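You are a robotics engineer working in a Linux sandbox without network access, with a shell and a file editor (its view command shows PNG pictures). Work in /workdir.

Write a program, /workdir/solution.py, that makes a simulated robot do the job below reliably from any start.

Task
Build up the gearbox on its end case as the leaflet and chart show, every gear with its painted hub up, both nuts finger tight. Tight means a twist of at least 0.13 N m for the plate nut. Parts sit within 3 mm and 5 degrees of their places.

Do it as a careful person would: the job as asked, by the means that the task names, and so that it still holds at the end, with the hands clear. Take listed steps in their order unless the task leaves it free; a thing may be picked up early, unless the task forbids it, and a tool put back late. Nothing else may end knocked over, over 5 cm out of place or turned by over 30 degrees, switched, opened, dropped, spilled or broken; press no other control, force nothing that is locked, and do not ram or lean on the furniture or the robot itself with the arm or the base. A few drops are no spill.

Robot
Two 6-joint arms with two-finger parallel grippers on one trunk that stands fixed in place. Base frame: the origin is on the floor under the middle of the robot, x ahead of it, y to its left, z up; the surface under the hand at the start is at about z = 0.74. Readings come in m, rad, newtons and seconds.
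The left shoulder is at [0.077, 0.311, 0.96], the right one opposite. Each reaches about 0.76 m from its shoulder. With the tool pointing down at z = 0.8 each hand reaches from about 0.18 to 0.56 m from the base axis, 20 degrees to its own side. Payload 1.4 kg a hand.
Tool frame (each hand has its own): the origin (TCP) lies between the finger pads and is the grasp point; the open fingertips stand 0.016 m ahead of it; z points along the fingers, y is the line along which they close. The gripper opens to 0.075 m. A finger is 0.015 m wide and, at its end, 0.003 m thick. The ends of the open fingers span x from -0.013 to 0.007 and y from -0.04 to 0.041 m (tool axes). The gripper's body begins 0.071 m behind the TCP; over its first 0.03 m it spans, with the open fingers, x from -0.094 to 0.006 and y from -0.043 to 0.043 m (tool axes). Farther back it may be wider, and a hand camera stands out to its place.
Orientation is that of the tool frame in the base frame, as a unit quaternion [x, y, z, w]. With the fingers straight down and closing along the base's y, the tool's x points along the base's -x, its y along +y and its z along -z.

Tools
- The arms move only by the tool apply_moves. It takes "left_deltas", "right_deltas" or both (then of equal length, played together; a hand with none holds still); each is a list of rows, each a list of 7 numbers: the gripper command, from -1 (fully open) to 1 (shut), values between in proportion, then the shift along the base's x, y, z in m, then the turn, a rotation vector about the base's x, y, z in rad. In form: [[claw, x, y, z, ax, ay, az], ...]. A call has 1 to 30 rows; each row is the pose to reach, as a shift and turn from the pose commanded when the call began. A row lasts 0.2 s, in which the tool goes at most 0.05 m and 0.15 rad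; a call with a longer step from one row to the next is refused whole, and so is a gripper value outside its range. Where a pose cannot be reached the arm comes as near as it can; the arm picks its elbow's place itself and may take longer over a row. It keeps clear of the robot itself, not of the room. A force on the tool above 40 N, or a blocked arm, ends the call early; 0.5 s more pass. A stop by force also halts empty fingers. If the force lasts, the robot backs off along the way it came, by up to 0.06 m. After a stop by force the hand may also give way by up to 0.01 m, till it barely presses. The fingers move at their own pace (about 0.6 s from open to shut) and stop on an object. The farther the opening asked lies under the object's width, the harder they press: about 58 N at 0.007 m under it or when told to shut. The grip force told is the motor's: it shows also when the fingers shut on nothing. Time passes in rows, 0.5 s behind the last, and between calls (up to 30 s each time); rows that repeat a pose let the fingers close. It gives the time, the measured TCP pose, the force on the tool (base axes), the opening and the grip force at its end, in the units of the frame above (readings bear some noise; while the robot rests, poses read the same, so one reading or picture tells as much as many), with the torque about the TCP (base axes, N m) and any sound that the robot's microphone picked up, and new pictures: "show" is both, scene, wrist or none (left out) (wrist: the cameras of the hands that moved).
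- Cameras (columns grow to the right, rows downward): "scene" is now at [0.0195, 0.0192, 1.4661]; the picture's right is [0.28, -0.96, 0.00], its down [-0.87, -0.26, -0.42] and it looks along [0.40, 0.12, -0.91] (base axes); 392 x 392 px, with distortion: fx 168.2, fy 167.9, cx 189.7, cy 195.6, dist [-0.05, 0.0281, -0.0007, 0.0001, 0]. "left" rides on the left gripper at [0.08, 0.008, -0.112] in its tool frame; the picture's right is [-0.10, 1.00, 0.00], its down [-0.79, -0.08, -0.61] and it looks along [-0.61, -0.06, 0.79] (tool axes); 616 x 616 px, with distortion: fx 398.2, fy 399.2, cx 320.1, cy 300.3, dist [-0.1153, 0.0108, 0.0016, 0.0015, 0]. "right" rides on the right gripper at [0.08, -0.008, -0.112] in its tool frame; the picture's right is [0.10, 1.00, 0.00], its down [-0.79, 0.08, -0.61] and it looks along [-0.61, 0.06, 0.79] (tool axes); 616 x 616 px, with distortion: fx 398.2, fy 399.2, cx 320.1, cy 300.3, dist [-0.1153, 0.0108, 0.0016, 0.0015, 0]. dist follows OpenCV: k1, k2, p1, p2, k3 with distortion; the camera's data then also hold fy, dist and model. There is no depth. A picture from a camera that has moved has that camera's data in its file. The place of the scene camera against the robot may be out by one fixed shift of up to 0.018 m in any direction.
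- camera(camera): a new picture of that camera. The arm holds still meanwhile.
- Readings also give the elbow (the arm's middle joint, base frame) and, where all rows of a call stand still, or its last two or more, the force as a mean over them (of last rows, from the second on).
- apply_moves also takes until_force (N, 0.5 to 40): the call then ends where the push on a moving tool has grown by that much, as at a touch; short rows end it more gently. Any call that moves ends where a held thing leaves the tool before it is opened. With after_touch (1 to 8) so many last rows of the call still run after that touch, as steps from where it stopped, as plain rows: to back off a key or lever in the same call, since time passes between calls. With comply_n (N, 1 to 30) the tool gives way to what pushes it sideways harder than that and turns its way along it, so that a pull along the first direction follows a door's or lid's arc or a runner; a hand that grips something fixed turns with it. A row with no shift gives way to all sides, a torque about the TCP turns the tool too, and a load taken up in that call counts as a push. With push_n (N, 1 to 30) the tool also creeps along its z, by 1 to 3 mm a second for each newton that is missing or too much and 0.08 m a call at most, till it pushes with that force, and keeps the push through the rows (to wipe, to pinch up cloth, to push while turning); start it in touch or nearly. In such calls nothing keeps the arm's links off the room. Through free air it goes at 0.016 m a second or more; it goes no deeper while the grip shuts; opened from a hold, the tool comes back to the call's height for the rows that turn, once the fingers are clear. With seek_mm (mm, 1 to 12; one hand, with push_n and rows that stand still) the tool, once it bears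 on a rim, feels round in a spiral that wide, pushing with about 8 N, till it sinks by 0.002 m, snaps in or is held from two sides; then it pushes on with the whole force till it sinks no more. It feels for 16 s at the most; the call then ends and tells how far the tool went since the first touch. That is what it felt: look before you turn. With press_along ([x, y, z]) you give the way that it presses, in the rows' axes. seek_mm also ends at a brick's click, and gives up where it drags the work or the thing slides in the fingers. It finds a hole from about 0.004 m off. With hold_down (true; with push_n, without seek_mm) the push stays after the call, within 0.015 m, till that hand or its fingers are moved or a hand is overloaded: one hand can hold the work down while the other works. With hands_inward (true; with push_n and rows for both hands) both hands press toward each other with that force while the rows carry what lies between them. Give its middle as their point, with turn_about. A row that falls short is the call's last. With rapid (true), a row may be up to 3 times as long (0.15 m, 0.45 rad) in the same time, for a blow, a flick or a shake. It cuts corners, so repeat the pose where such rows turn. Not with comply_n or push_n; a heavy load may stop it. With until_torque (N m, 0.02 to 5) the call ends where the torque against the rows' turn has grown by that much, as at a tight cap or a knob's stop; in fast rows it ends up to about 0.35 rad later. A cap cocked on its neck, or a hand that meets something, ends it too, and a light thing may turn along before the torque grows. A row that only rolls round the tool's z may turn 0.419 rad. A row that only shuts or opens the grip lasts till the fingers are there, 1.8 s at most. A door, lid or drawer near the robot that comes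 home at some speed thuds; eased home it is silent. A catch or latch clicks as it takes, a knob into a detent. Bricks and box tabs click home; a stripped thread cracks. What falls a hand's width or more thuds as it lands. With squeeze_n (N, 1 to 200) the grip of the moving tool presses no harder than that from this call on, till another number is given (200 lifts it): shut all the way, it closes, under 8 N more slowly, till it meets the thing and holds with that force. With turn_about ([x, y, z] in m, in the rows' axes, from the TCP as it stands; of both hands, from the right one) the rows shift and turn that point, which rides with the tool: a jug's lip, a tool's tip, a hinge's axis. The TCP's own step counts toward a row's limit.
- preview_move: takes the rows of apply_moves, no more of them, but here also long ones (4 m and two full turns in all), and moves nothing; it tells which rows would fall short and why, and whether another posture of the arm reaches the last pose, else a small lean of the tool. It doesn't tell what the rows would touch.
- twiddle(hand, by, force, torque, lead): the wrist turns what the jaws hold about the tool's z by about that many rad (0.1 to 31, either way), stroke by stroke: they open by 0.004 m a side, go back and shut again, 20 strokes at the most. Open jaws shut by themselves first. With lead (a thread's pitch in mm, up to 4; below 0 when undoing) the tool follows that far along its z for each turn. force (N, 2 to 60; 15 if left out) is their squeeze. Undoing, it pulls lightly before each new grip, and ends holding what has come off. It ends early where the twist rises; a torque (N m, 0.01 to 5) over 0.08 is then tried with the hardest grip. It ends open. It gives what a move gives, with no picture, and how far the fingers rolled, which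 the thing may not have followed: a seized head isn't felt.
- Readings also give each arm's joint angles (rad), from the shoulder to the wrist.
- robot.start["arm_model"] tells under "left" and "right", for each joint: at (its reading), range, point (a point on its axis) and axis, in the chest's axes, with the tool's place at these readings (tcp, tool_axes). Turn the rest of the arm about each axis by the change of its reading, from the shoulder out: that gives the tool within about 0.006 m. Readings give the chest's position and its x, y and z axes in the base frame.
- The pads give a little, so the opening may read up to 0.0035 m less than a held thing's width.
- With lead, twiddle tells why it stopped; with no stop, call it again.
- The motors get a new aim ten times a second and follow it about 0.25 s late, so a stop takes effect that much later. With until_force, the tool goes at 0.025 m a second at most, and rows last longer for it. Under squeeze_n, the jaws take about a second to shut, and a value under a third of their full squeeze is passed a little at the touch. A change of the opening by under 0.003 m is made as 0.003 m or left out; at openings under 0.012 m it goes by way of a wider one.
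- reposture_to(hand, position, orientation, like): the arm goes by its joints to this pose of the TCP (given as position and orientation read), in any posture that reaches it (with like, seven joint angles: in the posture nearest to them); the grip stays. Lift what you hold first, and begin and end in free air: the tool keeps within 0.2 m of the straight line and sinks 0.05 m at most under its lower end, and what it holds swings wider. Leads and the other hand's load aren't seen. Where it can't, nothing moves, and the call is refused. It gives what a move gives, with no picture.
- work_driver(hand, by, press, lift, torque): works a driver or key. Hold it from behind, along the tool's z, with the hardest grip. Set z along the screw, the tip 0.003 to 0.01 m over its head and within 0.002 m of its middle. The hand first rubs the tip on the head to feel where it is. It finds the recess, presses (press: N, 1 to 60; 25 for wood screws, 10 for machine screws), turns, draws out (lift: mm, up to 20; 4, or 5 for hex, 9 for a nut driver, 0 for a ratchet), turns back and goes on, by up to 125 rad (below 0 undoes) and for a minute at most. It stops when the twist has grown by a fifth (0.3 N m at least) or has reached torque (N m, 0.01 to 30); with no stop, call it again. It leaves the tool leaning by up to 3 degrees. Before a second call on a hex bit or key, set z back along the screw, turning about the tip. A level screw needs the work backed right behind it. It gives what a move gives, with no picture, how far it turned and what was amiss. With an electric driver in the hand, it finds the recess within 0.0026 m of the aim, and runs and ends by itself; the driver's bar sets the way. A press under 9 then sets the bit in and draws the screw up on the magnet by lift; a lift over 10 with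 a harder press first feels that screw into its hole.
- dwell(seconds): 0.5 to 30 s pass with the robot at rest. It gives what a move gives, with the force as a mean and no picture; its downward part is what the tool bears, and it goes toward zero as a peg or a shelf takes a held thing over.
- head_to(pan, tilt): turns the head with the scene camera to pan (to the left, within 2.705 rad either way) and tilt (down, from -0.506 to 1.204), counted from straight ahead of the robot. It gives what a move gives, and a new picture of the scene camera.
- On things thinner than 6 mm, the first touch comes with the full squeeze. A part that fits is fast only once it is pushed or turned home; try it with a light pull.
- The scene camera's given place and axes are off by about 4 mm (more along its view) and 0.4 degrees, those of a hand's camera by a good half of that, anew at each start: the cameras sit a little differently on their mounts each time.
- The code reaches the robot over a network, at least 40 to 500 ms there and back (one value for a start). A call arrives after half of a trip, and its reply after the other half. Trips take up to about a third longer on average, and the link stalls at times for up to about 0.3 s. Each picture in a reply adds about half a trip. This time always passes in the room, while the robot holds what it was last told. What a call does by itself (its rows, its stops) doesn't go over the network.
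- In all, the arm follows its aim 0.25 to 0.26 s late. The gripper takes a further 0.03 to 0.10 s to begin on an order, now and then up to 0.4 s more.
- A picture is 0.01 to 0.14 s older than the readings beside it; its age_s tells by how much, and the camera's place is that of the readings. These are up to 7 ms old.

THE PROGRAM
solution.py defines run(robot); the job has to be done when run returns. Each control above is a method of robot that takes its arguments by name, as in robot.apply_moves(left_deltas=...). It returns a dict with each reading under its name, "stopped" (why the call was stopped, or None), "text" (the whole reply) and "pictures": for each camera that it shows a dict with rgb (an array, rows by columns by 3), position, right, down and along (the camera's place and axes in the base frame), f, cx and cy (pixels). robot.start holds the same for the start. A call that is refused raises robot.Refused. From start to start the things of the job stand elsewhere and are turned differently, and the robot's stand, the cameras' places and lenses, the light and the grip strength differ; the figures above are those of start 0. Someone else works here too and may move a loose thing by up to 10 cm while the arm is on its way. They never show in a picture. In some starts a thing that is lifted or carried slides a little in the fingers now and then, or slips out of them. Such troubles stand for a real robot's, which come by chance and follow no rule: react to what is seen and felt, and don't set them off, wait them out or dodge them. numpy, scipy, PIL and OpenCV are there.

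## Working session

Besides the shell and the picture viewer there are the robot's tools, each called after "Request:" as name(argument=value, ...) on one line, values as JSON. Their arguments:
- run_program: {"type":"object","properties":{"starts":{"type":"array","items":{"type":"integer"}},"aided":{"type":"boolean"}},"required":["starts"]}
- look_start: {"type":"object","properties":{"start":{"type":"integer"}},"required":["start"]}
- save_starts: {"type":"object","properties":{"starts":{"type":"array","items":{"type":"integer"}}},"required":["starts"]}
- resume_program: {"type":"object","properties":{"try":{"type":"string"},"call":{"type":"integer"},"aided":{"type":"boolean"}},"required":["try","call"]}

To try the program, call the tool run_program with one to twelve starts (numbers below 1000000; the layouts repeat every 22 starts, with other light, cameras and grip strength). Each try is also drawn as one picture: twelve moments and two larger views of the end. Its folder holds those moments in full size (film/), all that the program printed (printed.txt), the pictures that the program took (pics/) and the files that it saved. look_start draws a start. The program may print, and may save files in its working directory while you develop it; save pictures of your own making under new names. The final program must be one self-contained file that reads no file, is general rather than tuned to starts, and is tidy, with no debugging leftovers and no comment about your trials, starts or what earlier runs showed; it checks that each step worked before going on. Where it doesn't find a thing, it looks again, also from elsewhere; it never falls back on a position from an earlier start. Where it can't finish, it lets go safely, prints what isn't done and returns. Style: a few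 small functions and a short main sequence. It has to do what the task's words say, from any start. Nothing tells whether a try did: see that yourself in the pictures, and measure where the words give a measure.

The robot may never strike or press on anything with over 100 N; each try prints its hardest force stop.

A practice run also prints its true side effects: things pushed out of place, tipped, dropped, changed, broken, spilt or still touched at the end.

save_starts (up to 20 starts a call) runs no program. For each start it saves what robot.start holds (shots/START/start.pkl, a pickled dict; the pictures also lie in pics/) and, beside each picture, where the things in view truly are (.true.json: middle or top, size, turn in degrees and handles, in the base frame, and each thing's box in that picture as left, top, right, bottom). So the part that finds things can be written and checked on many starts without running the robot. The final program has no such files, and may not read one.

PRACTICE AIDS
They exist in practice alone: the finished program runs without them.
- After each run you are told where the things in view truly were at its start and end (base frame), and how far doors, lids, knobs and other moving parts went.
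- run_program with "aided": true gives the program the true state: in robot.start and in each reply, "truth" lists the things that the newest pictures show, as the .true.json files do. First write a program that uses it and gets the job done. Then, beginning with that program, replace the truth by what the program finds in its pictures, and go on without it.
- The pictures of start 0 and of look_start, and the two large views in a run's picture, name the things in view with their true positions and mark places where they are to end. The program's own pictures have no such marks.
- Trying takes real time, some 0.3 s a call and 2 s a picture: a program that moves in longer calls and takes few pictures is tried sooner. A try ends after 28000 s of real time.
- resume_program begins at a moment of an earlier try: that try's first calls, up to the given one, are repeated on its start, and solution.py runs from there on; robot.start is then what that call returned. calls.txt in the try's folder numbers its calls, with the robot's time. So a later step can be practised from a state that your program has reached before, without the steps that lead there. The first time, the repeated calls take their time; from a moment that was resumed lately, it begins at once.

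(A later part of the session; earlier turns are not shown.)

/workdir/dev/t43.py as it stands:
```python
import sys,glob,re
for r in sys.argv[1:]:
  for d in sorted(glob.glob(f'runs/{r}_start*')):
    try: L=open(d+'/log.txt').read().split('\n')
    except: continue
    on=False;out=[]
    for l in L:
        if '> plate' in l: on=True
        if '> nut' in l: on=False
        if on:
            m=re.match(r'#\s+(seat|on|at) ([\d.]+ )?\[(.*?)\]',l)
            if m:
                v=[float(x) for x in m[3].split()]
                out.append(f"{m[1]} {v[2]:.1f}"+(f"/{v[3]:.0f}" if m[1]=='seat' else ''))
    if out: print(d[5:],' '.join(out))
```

Request:
run_program(starts=[54,55,56,57,58,59,60,61,62,63,66,67])

```text
start 54: the program ran to its end; ended at 1861 s after 771 calls; force stops 0; side effects: none; picture: runs/049_start54/film.png
truly, at the start (base frame, m): eighteen tooth gear middle [0.607, 0.442, 0.75], turned 35.0 degrees; forty tooth gear middle [0.559, 0.589, 0.75], turned 62.0 degrees; twenty-three tooth gear middle [0.384, 0.624, 0.75], turned 105.0 degrees; spacer sleeve middle [0.484, -0.079, 0.745], turned 91.0 degrees; synchro hub middle [0.531, -0.292, 0.745], turned -113.0 degrees; twenty-three tooth gear middle [0.417, 0.401, 0.75], turned 0.0 degrees; thirty-five tooth gear middle [0.31, 0.502, 0.75], turned 29.0 degrees; spacer sleeve middle [0.344, -0.159, 0.745], turned 153.0 degrees; spacer sleeve middle [0.587, -0.194, 0.745], turned -15.0 degrees; twenty-seven tooth gear middle [0.31, 0.613, 0.75], turned 6.0 degrees; thirty-one tooth gear middle [0.423, 0.529, 0.75], turned -100.0 degrees; spacer sleeve middle [0.463, -0.215, 0.745], turned 5.0 degrees; synchro hub middle [0.519, 0.062, 0.745], turned 66.0 degrees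; thirty-one tooth gear middle [0.568, 0.356, 0.75], turned 164.0 degrees; twenty-seven tooth gear middle [0.273, 0.292, 0.75], turned 165.0 degrees; sealed bearing middle [0.529, -0.196, 0.746], turned -84.0 degrees
truly, at the end (base frame, m): eighteen tooth gear middle [0.4, 0.239, 0.78], turned 34.0 degrees; forty tooth gear middle [0.4, 0.181, 0.78], turned 42.0 degrees; twenty-three tooth gear middle [0.364, 0.259, 0.78], turned 45.0 degrees; synchro hub middle [0.4, 0.181, 0.855], turned -108.0 degrees; twenty-three tooth gear middle [0.4, 0.239, 0.81], turned -11.0 degrees; thirty-five tooth gear middle [0.4, 0.181, 0.81], turned -6.0 degrees; twenty-seven tooth gear middle [0.4, 0.239, 0.84], turned -79.0 degrees; thirty-one tooth gear middle [0.4, 0.181, 0.84], turned -135.0 degrees; thirty-one tooth gear middle [0.4, 0.239, 0.87], turned 135.0 degrees; twenty-seven tooth gear middle [0.4, 0.181, 0.87], turned -159.0 degrees; sealed bearing middle [0.4, 0.181, 0.886], turned -42.0 degrees; sealed bearing middle [0.4, 0.239, 0.886], turned -83.0 degrees; bearing plate middle [0.4, 0.209, 0.888], turned 90.0 degrees; plate nut middle [0.4, 0.302, 0.899], turned 77.0 degrees; plate nut middle [0.4, 0.118, 0.899], turned -149.0 degrees
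Trying again: the white gear is not where it seemed to be
  ! 111 stopped in row 7 (left hand): the held thing left the tool; the commanded pose is now the 
Trying again: the yellow gear slipped out
Trying again: the brass hub cannot be brought to its place in this hold
  ! 680 stopped in row 2 (left hand): the held thing left the tool; the commanded pose is now the 
  ! 714 stopped in row 2 (left hand): the held thing left the tool; the commanded pose is now the 
  ! 734 stopped in row 2 (left hand): the held thing left the tool; the commanded pose is now the 
  ! 735 stopped in row 1 (left hand): the held thing left the tool; the commanded pose is now the 
built 20 t 1861.3

start 55: the program ran to its end; ended at 1701 s after 679 calls; force stops 0; side effects: none; picture: runs/049_start55/film.png
truly, at the start (base frame, m): eighteen tooth gear middle [0.688, 0.265, 0.75], turned -57.0 degrees; forty tooth gear middle [0.587, 0.542, 0.75], turned 110.0 degrees; twenty-three tooth gear middle [0.542, 0.388, 0.75], turned 175.0 degrees; spacer sleeve middle [0.717, -0.272, 0.745], turned -143.0 degrees; synchro hub middle [0.467, -0.399, 0.745], turned -83.0 degrees; twenty-three tooth gear middle [0.377, 0.277, 0.75], turned -166.0 degrees; thirty-five tooth gear middle [0.447, 0.371, 0.75], turned 94.0 degrees; spacer sleeve middle [0.356, -0.265, 0.745], turned -33.0 degrees; spacer sleeve middle [0.554, -0.418, 0.745], turned -81.0 degrees; twenty-seven tooth gear middle [0.44, 0.495, 0.75], turned 68.0 degrees; thirty-one tooth gear middle [0.596, 0.258, 0.75], turned -103.0 degrees; spacer sleeve middle [0.718, -0.21, 0.745], turned 89.0 degrees; synchro hub middle [0.38, 0.099, 0.745], turned 170.0 degrees; thirty-one tooth gear middle [0.668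, 0.087, 0.75], turned -52.0 degrees; twenty-seven tooth gear middle [0.484, 0.276, 0.75], turned 166.0 degrees; sealed bearing middle [0.626, -0.139, 0.746], turned -108.0 degrees
truly, at the end (base frame, m): eighteen tooth gear middle [0.5, 0.089, 0.78], turned -64.0 degrees; forty tooth gear middle [0.5, 0.031, 0.78], turned 83.0 degrees; twenty-three tooth gear middle [0.464, 0.109, 0.78], turned 149.0 degrees; spacer sleeve middle [0.5, 0.089, 0.825], turned -73.0 degrees; synchro hub middle [0.5, 0.031, 0.855], turned -18.0 degrees; twenty-three tooth gear middle [0.5, 0.088, 0.81], turned -170.0 degrees; thirty-five tooth gear middle [0.5, 0.031, 0.81], turned 81.0 degrees; twenty-seven tooth gear middle [0.5, 0.089, 0.84], turned 16.0 degrees; thirty-one tooth gear middle [0.5, 0.031, 0.84], turned -107.0 degrees; synchro hub middle [0.5, 0.031, 0.795], turned 129.0 degrees; thirty-one tooth gear middle [0.5, 0.089, 0.87], turned -42.0 degrees; twenty-seven tooth gear middle [0.5, 0.031, 0.87], turned 137.0 degrees; sealed bearing middle [0.5, 0.089, 0.886], turned -69.0 degrees; sealed bearing middle [0.5, 0.031, 0.886], turned 178.0 degrees; bearing plate middle [0.5, 0.06, 0.888], turned 90.0 degrees; plate nut middle [0.5, -0.032, 0.899], turned 112.0 degrees
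Trying again: the bearing cannot be brought to its place in this hold
built 20 t 1700.6

start 56: the program ran to its end; ended at 1441 s after 507 calls; force stops 0; side effects: none; picture: runs/049_start56/film.png
truly, at the start (base frame, m): eighteen tooth gear middle [0.677, 0.441, 0.75], turned 159.0 degrees; forty tooth gear middle [0.6, 0.575, 0.75], turned -150.0 degrees; twenty-three tooth gear middle [0.497, 0.594, 0.75], turned -15.0 degrees; spacer sleeve middle [0.34, 0.027, 0.745], turned -87.0 degrees; synchro hub middle [0.397, -0.037, 0.745], turned 171.0 degrees; twenty-three tooth gear middle [0.39, 0.318, 0.75], turned -128.0 degrees; thirty-five tooth gear middle [0.385, 0.425, 0.75], turned 40.0 degrees; spacer sleeve middle [0.49, -0.348, 0.745], turned -17.0 degrees; spacer sleeve middle [0.527, -0.269, 0.745], turned 68.0 degrees; twenty-seven tooth gear middle [0.414, 0.596, 0.75], turned 105.0 degrees; thirty-one tooth gear middle [0.513, 0.457, 0.75], turned 102.0 degrees; spacer sleeve middle [0.356, -0.312, 0.745], turned 142.0 degrees; synchro hub middle [0.599, -0.182, 0.745], turned -156.0 degrees; thirty-one tooth gear middle [0.658, 0.303, 0.75], turned 116.0 degrees; twenty-seven tooth gear middle [0.509, 0.367, 0.75], turned -171.0 degrees; sealed bearing middle [0.526, -0.035, 0.746], turned -170.0 degrees
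truly, at the end (base frame, m): eighteen tooth gear middle [0.5, 0.189, 0.78], turned 139.0 degrees; forty tooth gear middle [0.5, 0.131, 0.78], turned -175.0 degrees; twenty-three tooth gear middle [0.465, 0.209, 0.78], turned -60.0 degrees; spacer sleeve middle [0.5, 0.189, 0.795], turned -49.0 degrees; synchro hub middle [0.5, 0.131, 0.795], turned 142.0 degrees; twenty-three tooth gear middle [0.5, 0.189, 0.81], turned -143.0 degrees; thirty-five tooth gear middle [0.5, 0.131, 0.81], turned 17.0 degrees; spacer sleeve middle [0.5, 0.131, 0.825], turned 80.0 degrees; spacer sleeve middle [0.5, 0.189, 0.825], turned 133.0 degrees; twenty-seven tooth gear middle [0.5, 0.131, 0.87], turned 42.0 degrees; thirty-one tooth gear middle [0.5, 0.131, 0.84], turned 76.0 degrees; spacer sleeve middle [0.5, 0.189, 0.855], turned -141.0 degrees; synchro hub middle [0.5, 0.131, 0.855], turned -123.0 degrees; thirty-one tooth gear middle [0.5, 0.189, 0.87], turned 102.0 degrees; twenty-seven tooth gear middle [0.5, 0.189, 0.84], turned 143.0 degrees; sealed bearing middle [0.5, 0.131, 0.886], turned -155.0 degrees
Trying again: the plate is not where it seemed to be
Trying again: the plate is not where it seemed to be
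Trying again: the plate is not where it seemed to be
Trying again: the plate is not where it seemed to be
Trying again: the plate is not where it seemed to be
Trying again: the plate is not where it seemed to be
Trying again: the plate is not where it seemed to be
  ! 472 stopped in row 5 (left hand): the held thing left the tool; the commanded pose is now the 
Trying again: the plate slipped out
  ! 482 stopped in row 14 (left hand): the held thing left the tool; the commanded pose is now the
Trying again: the plate slipped out
STUCK the plate cannot be brought to its place
built 17 t 1440.7

start 57: the program ran to its end; ended at 1746 s after 677 calls; force stops 0; side effects: none; picture: runs/049_start57/film.png
truly, at the start (base frame, m): eighteen tooth gear middle [0.597, 0.535, 0.75], turned -107.0 degrees; forty tooth gear middle [0.666, 0.66, 0.75], turned -90.0 degrees; twenty-three tooth gear middle [0.466, 0.604, 0.75], turned 62.0 degrees; spacer sleeve middle [0.388, -0.125, 0.745], turned 126.0 degrees; synchro hub middle [0.628, 0.141, 0.745], turned -100.0 degrees; twenty-three tooth gear middle [0.351, 0.324, 0.75], turned 3.0 degrees; thirty-five tooth gear middle [0.386, 0.498, 0.75], turned -79.0 degrees; spacer sleeve middle [0.386, -0.181, 0.745], turned -59.0 degrees; spacer sleeve middle [0.553, -0.184, 0.745], turned 146.0 degrees; twenty-seven tooth gear middle [0.364, 0.615, 0.75], turned 64.0 degrees; thirty-one tooth gear middle [0.509, 0.511, 0.75], turned 85.0 degrees; spacer sleeve middle [0.587, -0.241, 0.745], turned -65.0 degrees; synchro hub middle [0.509, -0.084, 0.745], turned -81.0 degrees; thirty-one tooth gear middle [0.637, 0.287, 0.75], turned -107.0 degrees; twenty-seven tooth gear middle [0.541, 0.424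, 0.75], turned 168.0 degrees; sealed bearing middle [0.446, -0.208, 0.746], turned 175.0 degrees
truly, at the end (base frame, m): eighteen tooth gear middle [0.5, 0.239, 0.78], turned -127.0 degrees; forty tooth gear middle [0.5, 0.181, 0.78], turned -122.0 degrees; twenty-three tooth gear middle [0.464, 0.26, 0.78], turned 29.0 degrees; synchro hub middle [0.5, 0.181, 0.855], turned -32.0 degrees; twenty-three tooth gear middle [0.5, 0.239, 0.81], turned -14.0 degrees; thirty-five tooth gear middle [0.5, 0.181, 0.81], turned -107.0 degrees; twenty-seven tooth gear middle [0.5, 0.239, 0.84], turned -12.0 degrees; thirty-one tooth gear middle [0.5, 0.181, 0.84], turned 60.0 degrees; synchro hub middle [0.5, 0.181, 0.795], turned -107.0 degrees; thirty-one tooth gear middle [0.5, 0.239, 0.87], turned -91.0 degrees; twenty-seven tooth gear middle [0.5, 0.181, 0.87], turned 138.0 degrees; sealed bearing middle [0.5, 0.239, 0.886], turned -145.0 degrees; sealed bearing middle [0.5, 0.181, 0.886], turned -9.0 degrees; bearing plate middle [0.5, 0.209, 0.888], turned -90.0 degrees; plate nut middle [0.5, 0.118, 0.899], turned 179.0 degrees; plate nut middle [0.5, 0.302, 0.899], turned 81.0 degrees
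Trying again: the white gear is not where it seemed to be
  ! 322 stopped in row 7 (right hand): the held thing left the tool; the commanded pose is now the
Trying again: the plate slipped out
built 20 t 1746.3

start 58: the program ran to its end; ended at 1848 s after 694 calls; force stops 1, the hardest at 40 N; side effects: none; picture: runs/049_start58/film.png
truly, at the start (base frame, m): eighteen tooth gear middle [0.714, 0.285, 0.75], turned 37.0 degrees; forty tooth gear middle [0.642, 0.503, 0.75], turned -93.0 degrees; twenty-three tooth gear middle [0.513, 0.491, 0.75], turned -81.0 degrees; spacer sleeve middle [0.357, 0.096, 0.745], turned 117.0 degrees; synchro hub middle [0.641, -0.197, 0.745], turned -115.0 degrees; twenty-three tooth gear middle [0.382, 0.28, 0.75], turned 19.0 degrees; thirty-five tooth gear middle [0.392, 0.398, 0.75], turned -64.0 degrees; spacer sleeve middle [0.434, -0.137, 0.745], turned 130.0 degrees; spacer sleeve middle [0.617, -0.019, 0.745], turned -125.0 degrees; twenty-seven tooth gear middle [0.441, 0.498, 0.75], turned 88.0 degrees; thirty-one tooth gear middle [0.493, 0.397, 0.75], turned 95.0 degrees; spacer sleeve middle [0.345, -0.107, 0.745], turned 76.0 degrees; synchro hub middle [0.353, 0.002, 0.745], turned 42.0 degrees; thirty-one tooth gear middle [0.664, 0.141, 0.75], turned 150.0 degrees; twenty-seven tooth gear middle [0.551, 0.308, 0.75], turned 138.0 degrees; sealed bearing middle [0.527, -0.44, 0.746], turned 159.0 degrees
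truly, at the end (base frame, m): eighteen tooth gear middle [0.5, 0.139, 0.78], turned 16.0 degrees; forty tooth gear middle [0.5, 0.081, 0.78], turned -101.0 degrees; twenty-three tooth gear middle [0.464, 0.159, 0.78], turned -118.0 degrees; synchro hub middle [0.5, 0.081, 0.855], turned -86.0 degrees; twenty-three tooth gear middle [0.5, 0.139, 0.81], turned 12.0 degrees; thirty-five tooth gear middle [0.5, 0.081, 0.81], turned -77.0 degrees; twenty-seven tooth gear middle [0.5, 0.139, 0.84], turned 33.0 degrees; thirty-one tooth gear middle [0.5, 0.081, 0.84], turned 70.0 degrees; spacer sleeve middle [0.5, 0.138, 0.795], turned 119.0 degrees; synchro hub middle [0.5, 0.081, 0.795], turned 13.0 degrees; thirty-one tooth gear middle [0.5, 0.138, 0.87], turned 160.0 degrees; twenty-seven tooth gear middle [0.5, 0.081, 0.87], turned 111.0 degrees; sealed bearing middle [0.5, 0.08, 0.886], turned -126.0 degrees; sealed bearing middle [0.5, 0.139, 0.886], turned 176.0 degrees; bearing plate middle [0.5, 0.109, 0.888], turned 89.0 degrees; plate nut middle [0.5, 0.018, 0.899], turned 11.0 degrees
Trying again: the brass hub cannot be brought to its place in this hold
Trying again: the bearing cannot be brought to its place in this hold
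  ! 377 stopped in row 1 (left hand): the force on the tool passed its limit at 40 N (the readings
built 20 t 1848.2

start 59: the program ran to its end; ended at 1705 s after 640 calls; force stops 0; side effects: none; picture: runs/049_start59/film.png
truly, at the start (base frame, m): eighteen tooth gear middle [0.548, 0.486, 0.75], turned 29.0 degrees; forty tooth gear middle [0.526, 0.64, 0.75], turned 20.0 degrees; twenty-three tooth gear middle [0.4, 0.579, 0.75], turned -46.0 degrees; spacer sleeve middle [0.239, 0.19, 0.745], turned 25.0 degrees; synchro hub middle [0.418, -0.247, 0.745], turned 81.0 degrees; twenty-three tooth gear middle [0.271, 0.315, 0.75], turned 145.0 degrees; thirty-five tooth gear middle [0.305, 0.519, 0.75], turned 150.0 degrees; spacer sleeve middle [0.618, -0.051, 0.745], turned -52.0 degrees; spacer sleeve middle [0.355, -0.177, 0.745], turned -161.0 degrees; twenty-seven tooth gear middle [0.288, 0.657, 0.75], turned -101.0 degrees; thirty-one tooth gear middle [0.421, 0.489, 0.75], turned 106.0 degrees; spacer sleeve middle [0.296, -0.047, 0.745], turned -122.0 degrees; synchro hub middle [0.559, 0.158, 0.745], turned -73.0 degrees; thirty-one tooth gear middle [0.52, 0.262, 0.75], turned -131.0 degrees; twenty-seven tooth gear middle [0.468, 0.383, 0.75], turned -106.0 degrees; sealed bearing middle [0.291, -0.253, 0.746], turned -45.0 degrees
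truly, at the end (base frame, m): eighteen tooth gear middle [0.4, 0.239, 0.78], turned 11.0 degrees; forty tooth gear middle [0.4, 0.181, 0.78], turned -12.0 degrees; twenty-three tooth gear middle [0.364, 0.26, 0.78], turned -117.0 degrees; synchro hub middle [0.4, 0.181, 0.855], turned 128.0 degrees; twenty-three tooth gear middle [0.4, 0.239, 0.81], turned 82.0 degrees; thirty-five tooth gear middle [0.4, 0.181, 0.81], turned 76.0 degrees; twenty-seven tooth gear middle [0.4, 0.239, 0.84], turned 167.0 degrees; thirty-one tooth gear middle [0.4, 0.181, 0.84], turned 72.0 degrees; thirty-one tooth gear middle [0.4, 0.239, 0.87], turned -96.0 degrees; twenty-seven tooth gear middle [0.4, 0.181, 0.87], turned -143.0 degrees; sealed bearing middle [0.4, 0.239, 0.886], turned -11.0 degrees; sealed bearing middle [0.4, 0.181, 0.886], turned 97.0 degrees; bearing plate middle [0.399, 0.21, 0.888], turned 90.0 degrees; plate nut middle [0.4, 0.118, 0.899], turned -83.0 degrees; plate nut middle [0.4, 0.302, 0.899], turned 19.0 degrees
Trying again: the orange gear is not where it seemed to be
  ! 109 stopped in row 8 (left hand): the held thing left the tool; the commanded pose is now the 
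Trying again: the yellow gear slipped out
  ! 242 stopped in row 7 (left hand): the held thing left the tool; the commanded pose is now the 
Trying again: the green gear slipped out
  ! 494 stopped in row 5 (right hand): the held thing left the tool; the commanded pose is now the
built 20 t 1705.0

start 60: the program ran to its end; ended at 1848 s after 532 calls; force stops 0; side effects: none; picture: runs/049_start60/film.png
truly, at the start (base frame, m): eighteen tooth gear middle [0.59, 0.435, 0.75], turned -164.0 degrees; forty tooth gear middle [0.54, 0.696, 0.75], turned 106.0 degrees; twenty-three tooth gear middle [0.415, 0.53, 0.75], turned -46.0 degrees; spacer sleeve middle [0.389, -0.283, 0.745], turned -34.0 degrees; synchro hub middle [0.616, 0.088, 0.745], turned 7.0 degrees; twenty-three tooth gear middle [0.376, 0.407, 0.75], turned -2.0 degrees; thirty-five tooth gear middle [0.319, 0.485, 0.75], turned -6.0 degrees; spacer sleeve middle [0.226, -0.045, 0.745], turned 67.0 degrees; spacer sleeve middle [0.382, -0.092, 0.745], turned -175.0 degrees; twenty-seven tooth gear middle [0.33, 0.616, 0.75], turned 98.0 degrees; thirty-one tooth gear middle [0.499, 0.503, 0.75], turned 106.0 degrees; spacer sleeve middle [0.553, -0.031, 0.745], turned 101.0 degrees; synchro hub middle [0.435, -0.189, 0.745], turned 67.0 degrees; thirty-one tooth gear middle [0.54, 0.308, 0.75], turned -57.0 degrees; twenty-seven tooth gear middle [0.466, 0.411, 0.75], turned 175.0 degrees; sealed bearing middle [0.255, -0.242, 0.746], turned 40.0 degrees
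truly, at the end (base frame, m): eighteen tooth gear middle [0.596, 0.457, 0.757], turned -172.0 degrees; forty tooth gear middle [0.4, 0.181, 0.78], turned 79.0 degrees; twenty-three tooth gear middle [0.365, 0.259, 0.78], turned -109.0 degrees; spacer sleeve middle [0.389, -0.283, 0.745], turned -34.0 degrees; synchro hub middle [0.616, 0.088, 0.745], turned 7.0 degrees; twenty-three tooth gear middle [0.376, 0.407, 0.75], turned -2.0 degrees; thirty-five tooth gear middle [0.319, 0.485, 0.75], turned -6.0 degrees; spacer sleeve middle [0.226, -0.045, 0.745], turned 67.0 degrees; spacer sleeve middle [0.382, -0.092, 0.745], turned -175.0 degrees; twenty-seven tooth gear middle [0.33, 0.616, 0.75], turned 98.0 degrees; thirty-one tooth gear middle [0.499, 0.503, 0.75], turned 106.0 degrees; spacer sleeve middle [0.553, -0.031, 0.745], turned 101.0 degrees; synchro hub middle [0.435, -0.189, 0.745], turned 67.0 degrees; thirty-one tooth gear middle [0.54, 0.308, 0.75], turned -57.0 degrees; twenty-seven tooth gear middle [0.466, 0.411, 0.75], turned 175.0 degrees; sealed bearing middle [0.255, -0.242, 0.746], turned 40.0 degrees
  ! 52 stopped in row 8 (left hand): the held thing left the tool; the commanded pose is now the 
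Trying again: the white gear slipped out
Trying again: the upset white gear is not where it seemed to be
STUCK the white gear cannot be brought to its place
built 2 t 1847.9

start 61: the program ran to its end; ended at 1852 s after 648 calls; force stops 0; side effects: none; picture: runs/049_start61/film.png
truly, at the start (base frame, m): eighteen tooth gear middle [0.575, 0.537, 0.75], turned -24.0 degrees; forty tooth gear middle [0.567, 0.678, 0.75], turned -105.0 degrees; twenty-three tooth gear middle [0.451, 0.639, 0.75], turned -52.0 degrees; spacer sleeve middle [0.56, -0.085, 0.745], turned -105.0 degrees; synchro hub middle [0.357, -0.117, 0.745], turned -104.0 degrees; twenty-three tooth gear middle [0.298, 0.396, 0.75], turned -171.0 degrees; thirty-five tooth gear middle [0.345, 0.484, 0.75], turned 21.0 degrees; spacer sleeve middle [0.416, -0.198, 0.745], turned 11.0 degrees; spacer sleeve middle [0.671, -0.147, 0.745], turned -130.0 degrees; twenty-seven tooth gear middle [0.353, 0.619, 0.75], turned 68.0 degrees; thirty-one tooth gear middle [0.642, 0.433, 0.75], turned 2.0 degrees; spacer sleeve middle [0.561, -0.303, 0.745], turned 89.0 degrees; synchro hub middle [0.465, -0.106, 0.745], turned 110.0 degrees; thirty-one tooth gear middle [0.587, 0.192, 0.75], turned -159.0 degrees; twenty-seven tooth gear middle [0.499, 0.451, 0.75], turned -174.0 degrees; sealed bearing middle [0.624, -0.065, 0.746], turned -108.0 degrees
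truly, at the end (base frame, m): eighteen tooth gear middle [0.45, 0.239, 0.78], turned -56.0 degrees; forty tooth gear middle [0.45, 0.181, 0.78], turned -144.0 degrees; twenty-three tooth gear middle [0.414, 0.259, 0.78], turned -90.0 degrees; synchro hub middle [0.45, 0.181, 0.795], turned -124.0 degrees; twenty-three tooth gear middle [0.45, 0.239, 0.81], turned 149.0 degrees; thirty-five tooth gear middle [0.45, 0.181, 0.81], turned -7.0 degrees; twenty-seven tooth gear middle [0.45, 0.239, 0.84], turned -3.0 degrees; thirty-one tooth gear middle [0.45, 0.239, 0.87], turned -12.0 degrees; synchro hub middle [0.45, 0.181, 0.855], turned 100.0 degrees; thirty-one tooth gear middle [0.45, 0.181, 0.84], turned -120.0 degrees; twenty-seven tooth gear middle [0.45, 0.181, 0.87], turned 150.0 degrees; sealed bearing middle [0.45, 0.239, 0.886], turned -69.0 degrees; sealed bearing middle [0.45, 0.181, 0.886], turned 149.0 degrees; bearing plate middle [0.45, 0.21, 0.888], turned -90.0 degrees; plate nut middle [0.45, 0.302, 0.899], turned 141.0 degrees; plate nut middle [0.45, 0.118, 0.899], turned -2.0 degrees
Trying again: the yellow gear was not gripped well
built 20 t 1851.3

start 62: the program ran to its end; ended at 1032 s after 306 calls; force stops 0; side effects: none; picture: runs/049_start62/film.png
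truly, at the start (base frame, m): eighteen tooth gear middle [0.59, 0.433, 0.75], turned -26.0 degrees; forty tooth gear middle [0.605, 0.581, 0.75], turned -48.0 degrees; twenty-three tooth gear middle [0.477, 0.558, 0.75], turned 110.0 degrees; spacer sleeve middle [0.348, -0.048, 0.745], turned 44.0 degrees; synchro hub middle [0.404, -0.197, 0.745], turned 14.0 degrees; twenty-three tooth gear middle [0.391, 0.339, 0.75], turned -150.0 degrees; thirty-five tooth gear middle [0.391, 0.439, 0.75], turned -153.0 degrees; spacer sleeve middle [0.543, -0.166, 0.745], turned -167.0 degrees; twenty-seven tooth gear middle [0.375, 0.582, 0.75], turned 81.0 degrees; thirty-one tooth gear middle [0.493, 0.47, 0.75], turned 86.0 degrees; spacer sleeve middle [0.358, -0.128, 0.745], turned -76.0 degrees; synchro hub middle [0.311, 0.085, 0.745], turned 55.0 degrees; thirty-one tooth gear middle [0.687, 0.204, 0.75], turned 74.0 degrees; twenty-seven tooth gear middle [0.5, 0.384, 0.75], turned 164.0 degrees; sealed bearing middle [0.654, -0.057, 0.746], turned -9.0 degrees; sealed bearing middle [0.711, -0.278, 0.746], turned 65.0 degrees
truly, at the end (base frame, m): forty tooth gear middle [0.5, 0.131, 0.78], turned -83.0 degrees; twenty-three tooth gear middle [0.464, 0.209, 0.78], turned 81.0 degrees; synchro hub middle [0.5, 0.131, 0.855], turned 13.0 degrees; twenty-three tooth gear middle [0.5, 0.189, 0.81], turned -163.0 degrees; thirty-five tooth gear middle [0.5, 0.131, 0.81], turned -168.0 degrees; spacer sleeve middle [0.687, 0.058, 0.745], turned 80.0 degrees; twenty-seven tooth gear middle [0.5, 0.189, 0.84], turned -1.0 degrees; thirty-one tooth gear middle [0.5, 0.131, 0.84], turned 56.0 degrees; synchro hub middle [0.5, 0.131, 0.795], turned 24.0 degrees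; thirty-one tooth gear middle [0.687, 0.204, 0.75], turned 74.0 degrees; twenty-seven tooth gear middle [0.502, 0.387, 0.75], turned 164.0 degrees; sealed bearing middle [0.654, -0.057, 0.746], turned -9.0 degrees; sealed bearing middle [0.711, -0.278, 0.746], turned 65.0 degrees; bearing plate middle [0.5, -0.037, 0.745], turned 4.0 degrees; plate nut middle [0.384, -0.361, 0.747], turned -41.0 degrees; plate nut middle [0.431, -0.102, 0.747], turned -88.0 degrees
Trying again: the left arm has no free way
Trying again: the sleeve was not gripped well
STUCK the sleeve cannot be brought to its place
built 12 t 1032.1

start 63: the program ran to its end; ended at 1709 s after 636 calls; force stops 0; side effects: none; picture: runs/049_start63/film.png
truly, at the start (base frame, m): eighteen tooth gear middle [0.524, 0.381, 0.75], turned -89.0 degrees; forty tooth gear middle [0.506, 0.71, 0.75], turned 48.0 degrees; twenty-three tooth gear middle [0.396, 0.602, 0.75], turned -66.0 degrees; spacer sleeve middle [0.523, -0.068, 0.745], turned 99.0 degrees; synchro hub middle [0.584, -0.175, 0.745], turned 110.0 degrees; twenty-three tooth gear middle [0.304, 0.401, 0.75], turned -11.0 degrees; thirty-five tooth gear middle [0.291, 0.492, 0.75], turned 34.0 degrees; spacer sleeve middle [0.251, -0.267, 0.745], turned 133.0 degrees; twenty-seven tooth gear middle [0.302, 0.597, 0.75], turned 81.0 degrees; thirty-one tooth gear middle [0.425, 0.495, 0.75], turned 103.0 degrees; spacer sleeve middle [0.516, -0.014, 0.745], turned -86.0 degrees; synchro hub middle [0.566, 0.092, 0.745], turned 4.0 degrees; thirty-one tooth gear middle [0.552, 0.308, 0.75], turned -8.0 degrees; twenty-seven tooth gear middle [0.439, 0.399, 0.75], turned -176.0 degrees; sealed bearing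 middle [0.33, -0.128, 0.746], turned -148.0 degrees; sealed bearing middle [0.35, -0.244, 0.746], turned -26.0 degrees
truly, at the end (base frame, m): eighteen tooth gear middle [0.4, 0.239, 0.78], turned -109.0 degrees; forty tooth gear middle [0.4, 0.181, 0.78], turned 13.0 degrees; twenty-three tooth gear middle [0.365, 0.259, 0.78], turned -78.0 degrees; synchro hub middle [0.4, 0.181, 0.855], turned 103.0 degrees; twenty-three tooth gear middle [0.4, 0.239, 0.81], turned -50.0 degrees; thirty-five tooth gear middle [0.4, 0.181, 0.81], turned -9.0 degrees; twenty-seven tooth gear middle [0.4, 0.239, 0.84], turned 1.0 degrees; thirty-one tooth gear middle [0.4, 0.181, 0.84], turned 73.0 degrees; thirty-one tooth gear middle [0.4, 0.239, 0.87], turned -11.0 degrees; twenty-seven tooth gear middle [0.4, 0.181, 0.87], turned 152.0 degrees; sealed bearing middle [0.4, 0.181, 0.886], turned -110.0 degrees; sealed bearing middle [0.4, 0.239, 0.886], turned 74.0 degrees; bearing plate middle [0.399, 0.21, 0.888], turned -90.0 degrees; plate nut middle [0.4, 0.302, 0.899], turned 79.0 degrees; plate nut middle [0.4, 0.118, 0.899], turned -67.0 degrees
Trying again: the brass hub cannot be brought to its place in this hold
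built 20 t 1708.6

start 66: the program ran to its end; ended at 1666 s after 601 calls; force stops 0; side effects: none; picture: runs/049_start66/film.png
truly, at the start (base frame, m): eighteen tooth gear middle [0.594, 0.49, 0.75], turned -88.0 degrees; forty tooth gear middle [0.47, 0.716, 0.75], turned -24.0 degrees; twenty-three tooth gear middle [0.406, 0.601, 0.75], turned -47.0 degrees; spacer sleeve middle [0.394, -0.055, 0.745], turned -145.0 degrees; synchro hub middle [0.575, -0.233, 0.745], turned -58.0 degrees; twenty-three tooth gear middle [0.26, 0.323, 0.75], turned 103.0 degrees; thirty-five tooth gear middle [0.306, 0.508, 0.75], turned 41.0 degrees; spacer sleeve middle [0.267, -0.258, 0.745], turned 68.0 degrees; spacer sleeve middle [0.394, -0.133, 0.745], turned 134.0 degrees; thirty-one tooth gear middle [0.414, 0.49, 0.75], turned 100.0 degrees; spacer sleeve middle [0.258, 0.039, 0.745], turned 49.0 degrees; synchro hub middle [0.26, -0.166, 0.745], turned -34.0 degrees; thirty-one tooth gear middle [0.566, 0.388, 0.75], turned 22.0 degrees; twenty-seven tooth gear middle [0.436, 0.395, 0.75], turned 158.0 degrees; sealed bearing middle [0.361, -0.214, 0.746], turned -64.0 degrees; sealed bearing middle [0.483, -0.218, 0.746], turned -106.0 degrees
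truly, at the end (base frame, m): eighteen tooth gear middle [0.4, 0.239, 0.78], turned -168.0 degrees; forty tooth gear middle [0.4, 0.181, 0.78], turned -61.0 degrees; twenty-three tooth gear middle [0.365, 0.259, 0.78], turned -89.0 degrees; synchro hub middle [0.4, 0.181, 0.855], turned -11.0 degrees; twenty-three tooth gear middle [0.4, 0.239, 0.81], turned 173.0 degrees; thirty-five tooth gear middle [0.4, 0.181, 0.81], turned 5.0 degrees; twenty-seven tooth gear middle [0.4, 0.239, 0.84], turned -23.0 degrees; thirty-one tooth gear middle [0.4, 0.181, 0.84], turned 75.0 degrees; thirty-one tooth gear middle [0.4, 0.239, 0.87], turned 2.0 degrees; twenty-seven tooth gear middle [0.4, 0.181, 0.87], turned 132.0 degrees; sealed bearing middle [0.4, 0.181, 0.886], turned -38.0 degrees; sealed bearing middle [0.4, 0.239, 0.886], turned -40.0 degrees; bearing plate middle [0.399, 0.209, 0.888], turned 90.0 degrees; plate nut middle [0.4, 0.302, 0.899], turned -46.0 degrees; plate nut middle [0.4, 0.118, 0.899], turned 51.0 degrees
Trying again: the white gear is not where it seemed to be
built 20 t 1665.6

start 67: the program ran to its end; ended at 1861 s after 764 calls; force stops 0; side effects: none; picture: runs/049_start67/film.png
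truly, at the start (base frame, m): forty tooth gear middle [0.624, 0.552, 0.75], turned -16.0 degrees; twenty-three tooth gear middle [0.475, 0.555, 0.75], turned 100.0 degrees; spacer sleeve middle [0.714, -0.192, 0.745], turned 141.0 degrees; synchro hub middle [0.494, -0.241, 0.745], turned 75.0 degrees; twenty-three tooth gear middle [0.369, 0.268, 0.75], turned 17.0 degrees; thirty-five tooth gear middle [0.373, 0.4, 0.75], turned 39.0 degrees; spacer sleeve middle [0.376, -0.207, 0.745], turned -38.0 degrees; spacer sleeve middle [0.569, -0.254, 0.745], turned -171.0 degrees; twenty-seven tooth gear middle [0.387, 0.526, 0.75], turned -144.0 degrees; thirty-one tooth gear middle [0.479, 0.413, 0.75], turned 104.0 degrees; spacer sleeve middle [0.594, -0.148, 0.745], turned 4.0 degrees; synchro hub middle [0.424, -0.426, 0.745], turned 41.0 degrees; thirty-one tooth gear middle [0.592, 0.335, 0.75], turned 85.0 degrees; twenty-seven tooth gear middle [0.5, 0.327, 0.75], turned 175.0 degrees; sealed bearing middle [0.358, -0.088, 0.746], turned 63.0 degrees; sealed bearing middle [0.565, -0.431, 0.746], turned -31.0 degrees
truly, at the end (base frame, m): eighteen tooth gear middle [0.5, 0.139, 0.78], turned -129.0 degrees; forty tooth gear middle [0.5, 0.081, 0.78], turned -30.0 degrees; twenty-three tooth gear middle [0.464, 0.159, 0.78], turned 62.0 degrees; synchro hub middle [0.5, 0.081, 0.795], turned 125.0 degrees; twenty-three tooth gear middle [0.5, 0.139, 0.81], turned 18.0 degrees; thirty-five tooth gear middle [0.5, 0.081, 0.81], turned 56.0 degrees; spacer sleeve middle [0.5, 0.138, 0.795], turned 8.0 degrees; twenty-seven tooth gear middle [0.5, 0.081, 0.87], turned 163.0 degrees; thirty-one tooth gear middle [0.5, 0.081, 0.84], turned 91.0 degrees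; synchro hub middle [0.5, 0.081, 0.855], turned 115.0 degrees; thirty-one tooth gear middle [0.5, 0.139, 0.87], turned 65.0 degrees; twenty-seven tooth gear middle [0.5, 0.139, 0.84], turned 135.0 degrees; sealed bearing middle [0.5, 0.081, 0.886], turned 91.0 degrees; sealed bearing middle [0.5, 0.139, 0.886], turned 77.0 degrees; bearing plate middle [0.5, 0.11, 0.888], turned 90.0 degrees; plate nut middle [0.5, 0.202, 0.899], turned 69.0 degrees
  ! 103 stopped in row 6 (left hand): the held thing left the tool; the commanded pose is now the 
Trying again: the orange gear slipped out
  ! 113 stopped in row 5 (left hand): the held thing left the tool; the commanded pose is now the 
Trying again: the orange gear slipped out
  ! 123 stopped in row 6 (left hand): the held thing left the tool; the commanded pose is now the 
Trying again: the orange gear slipped out
  ! 201 stopped in row 10 (left hand): the held thing left the tool; the commanded pose is now the
Trying again: the blue gear slipped out
Trying again: the brass hub cannot be brought to its place in this hold
  ! 296 stopped in row 5 (left hand): the held thing left the tool; the commanded pose is now the 
Trying again: the green gear slipped out
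  ! 318 stopped in row 8 (left hand): the held thing left the tool; the commanded pose is now the 
Trying again: the blue gear slipped out
built 20 t 1861.0
```

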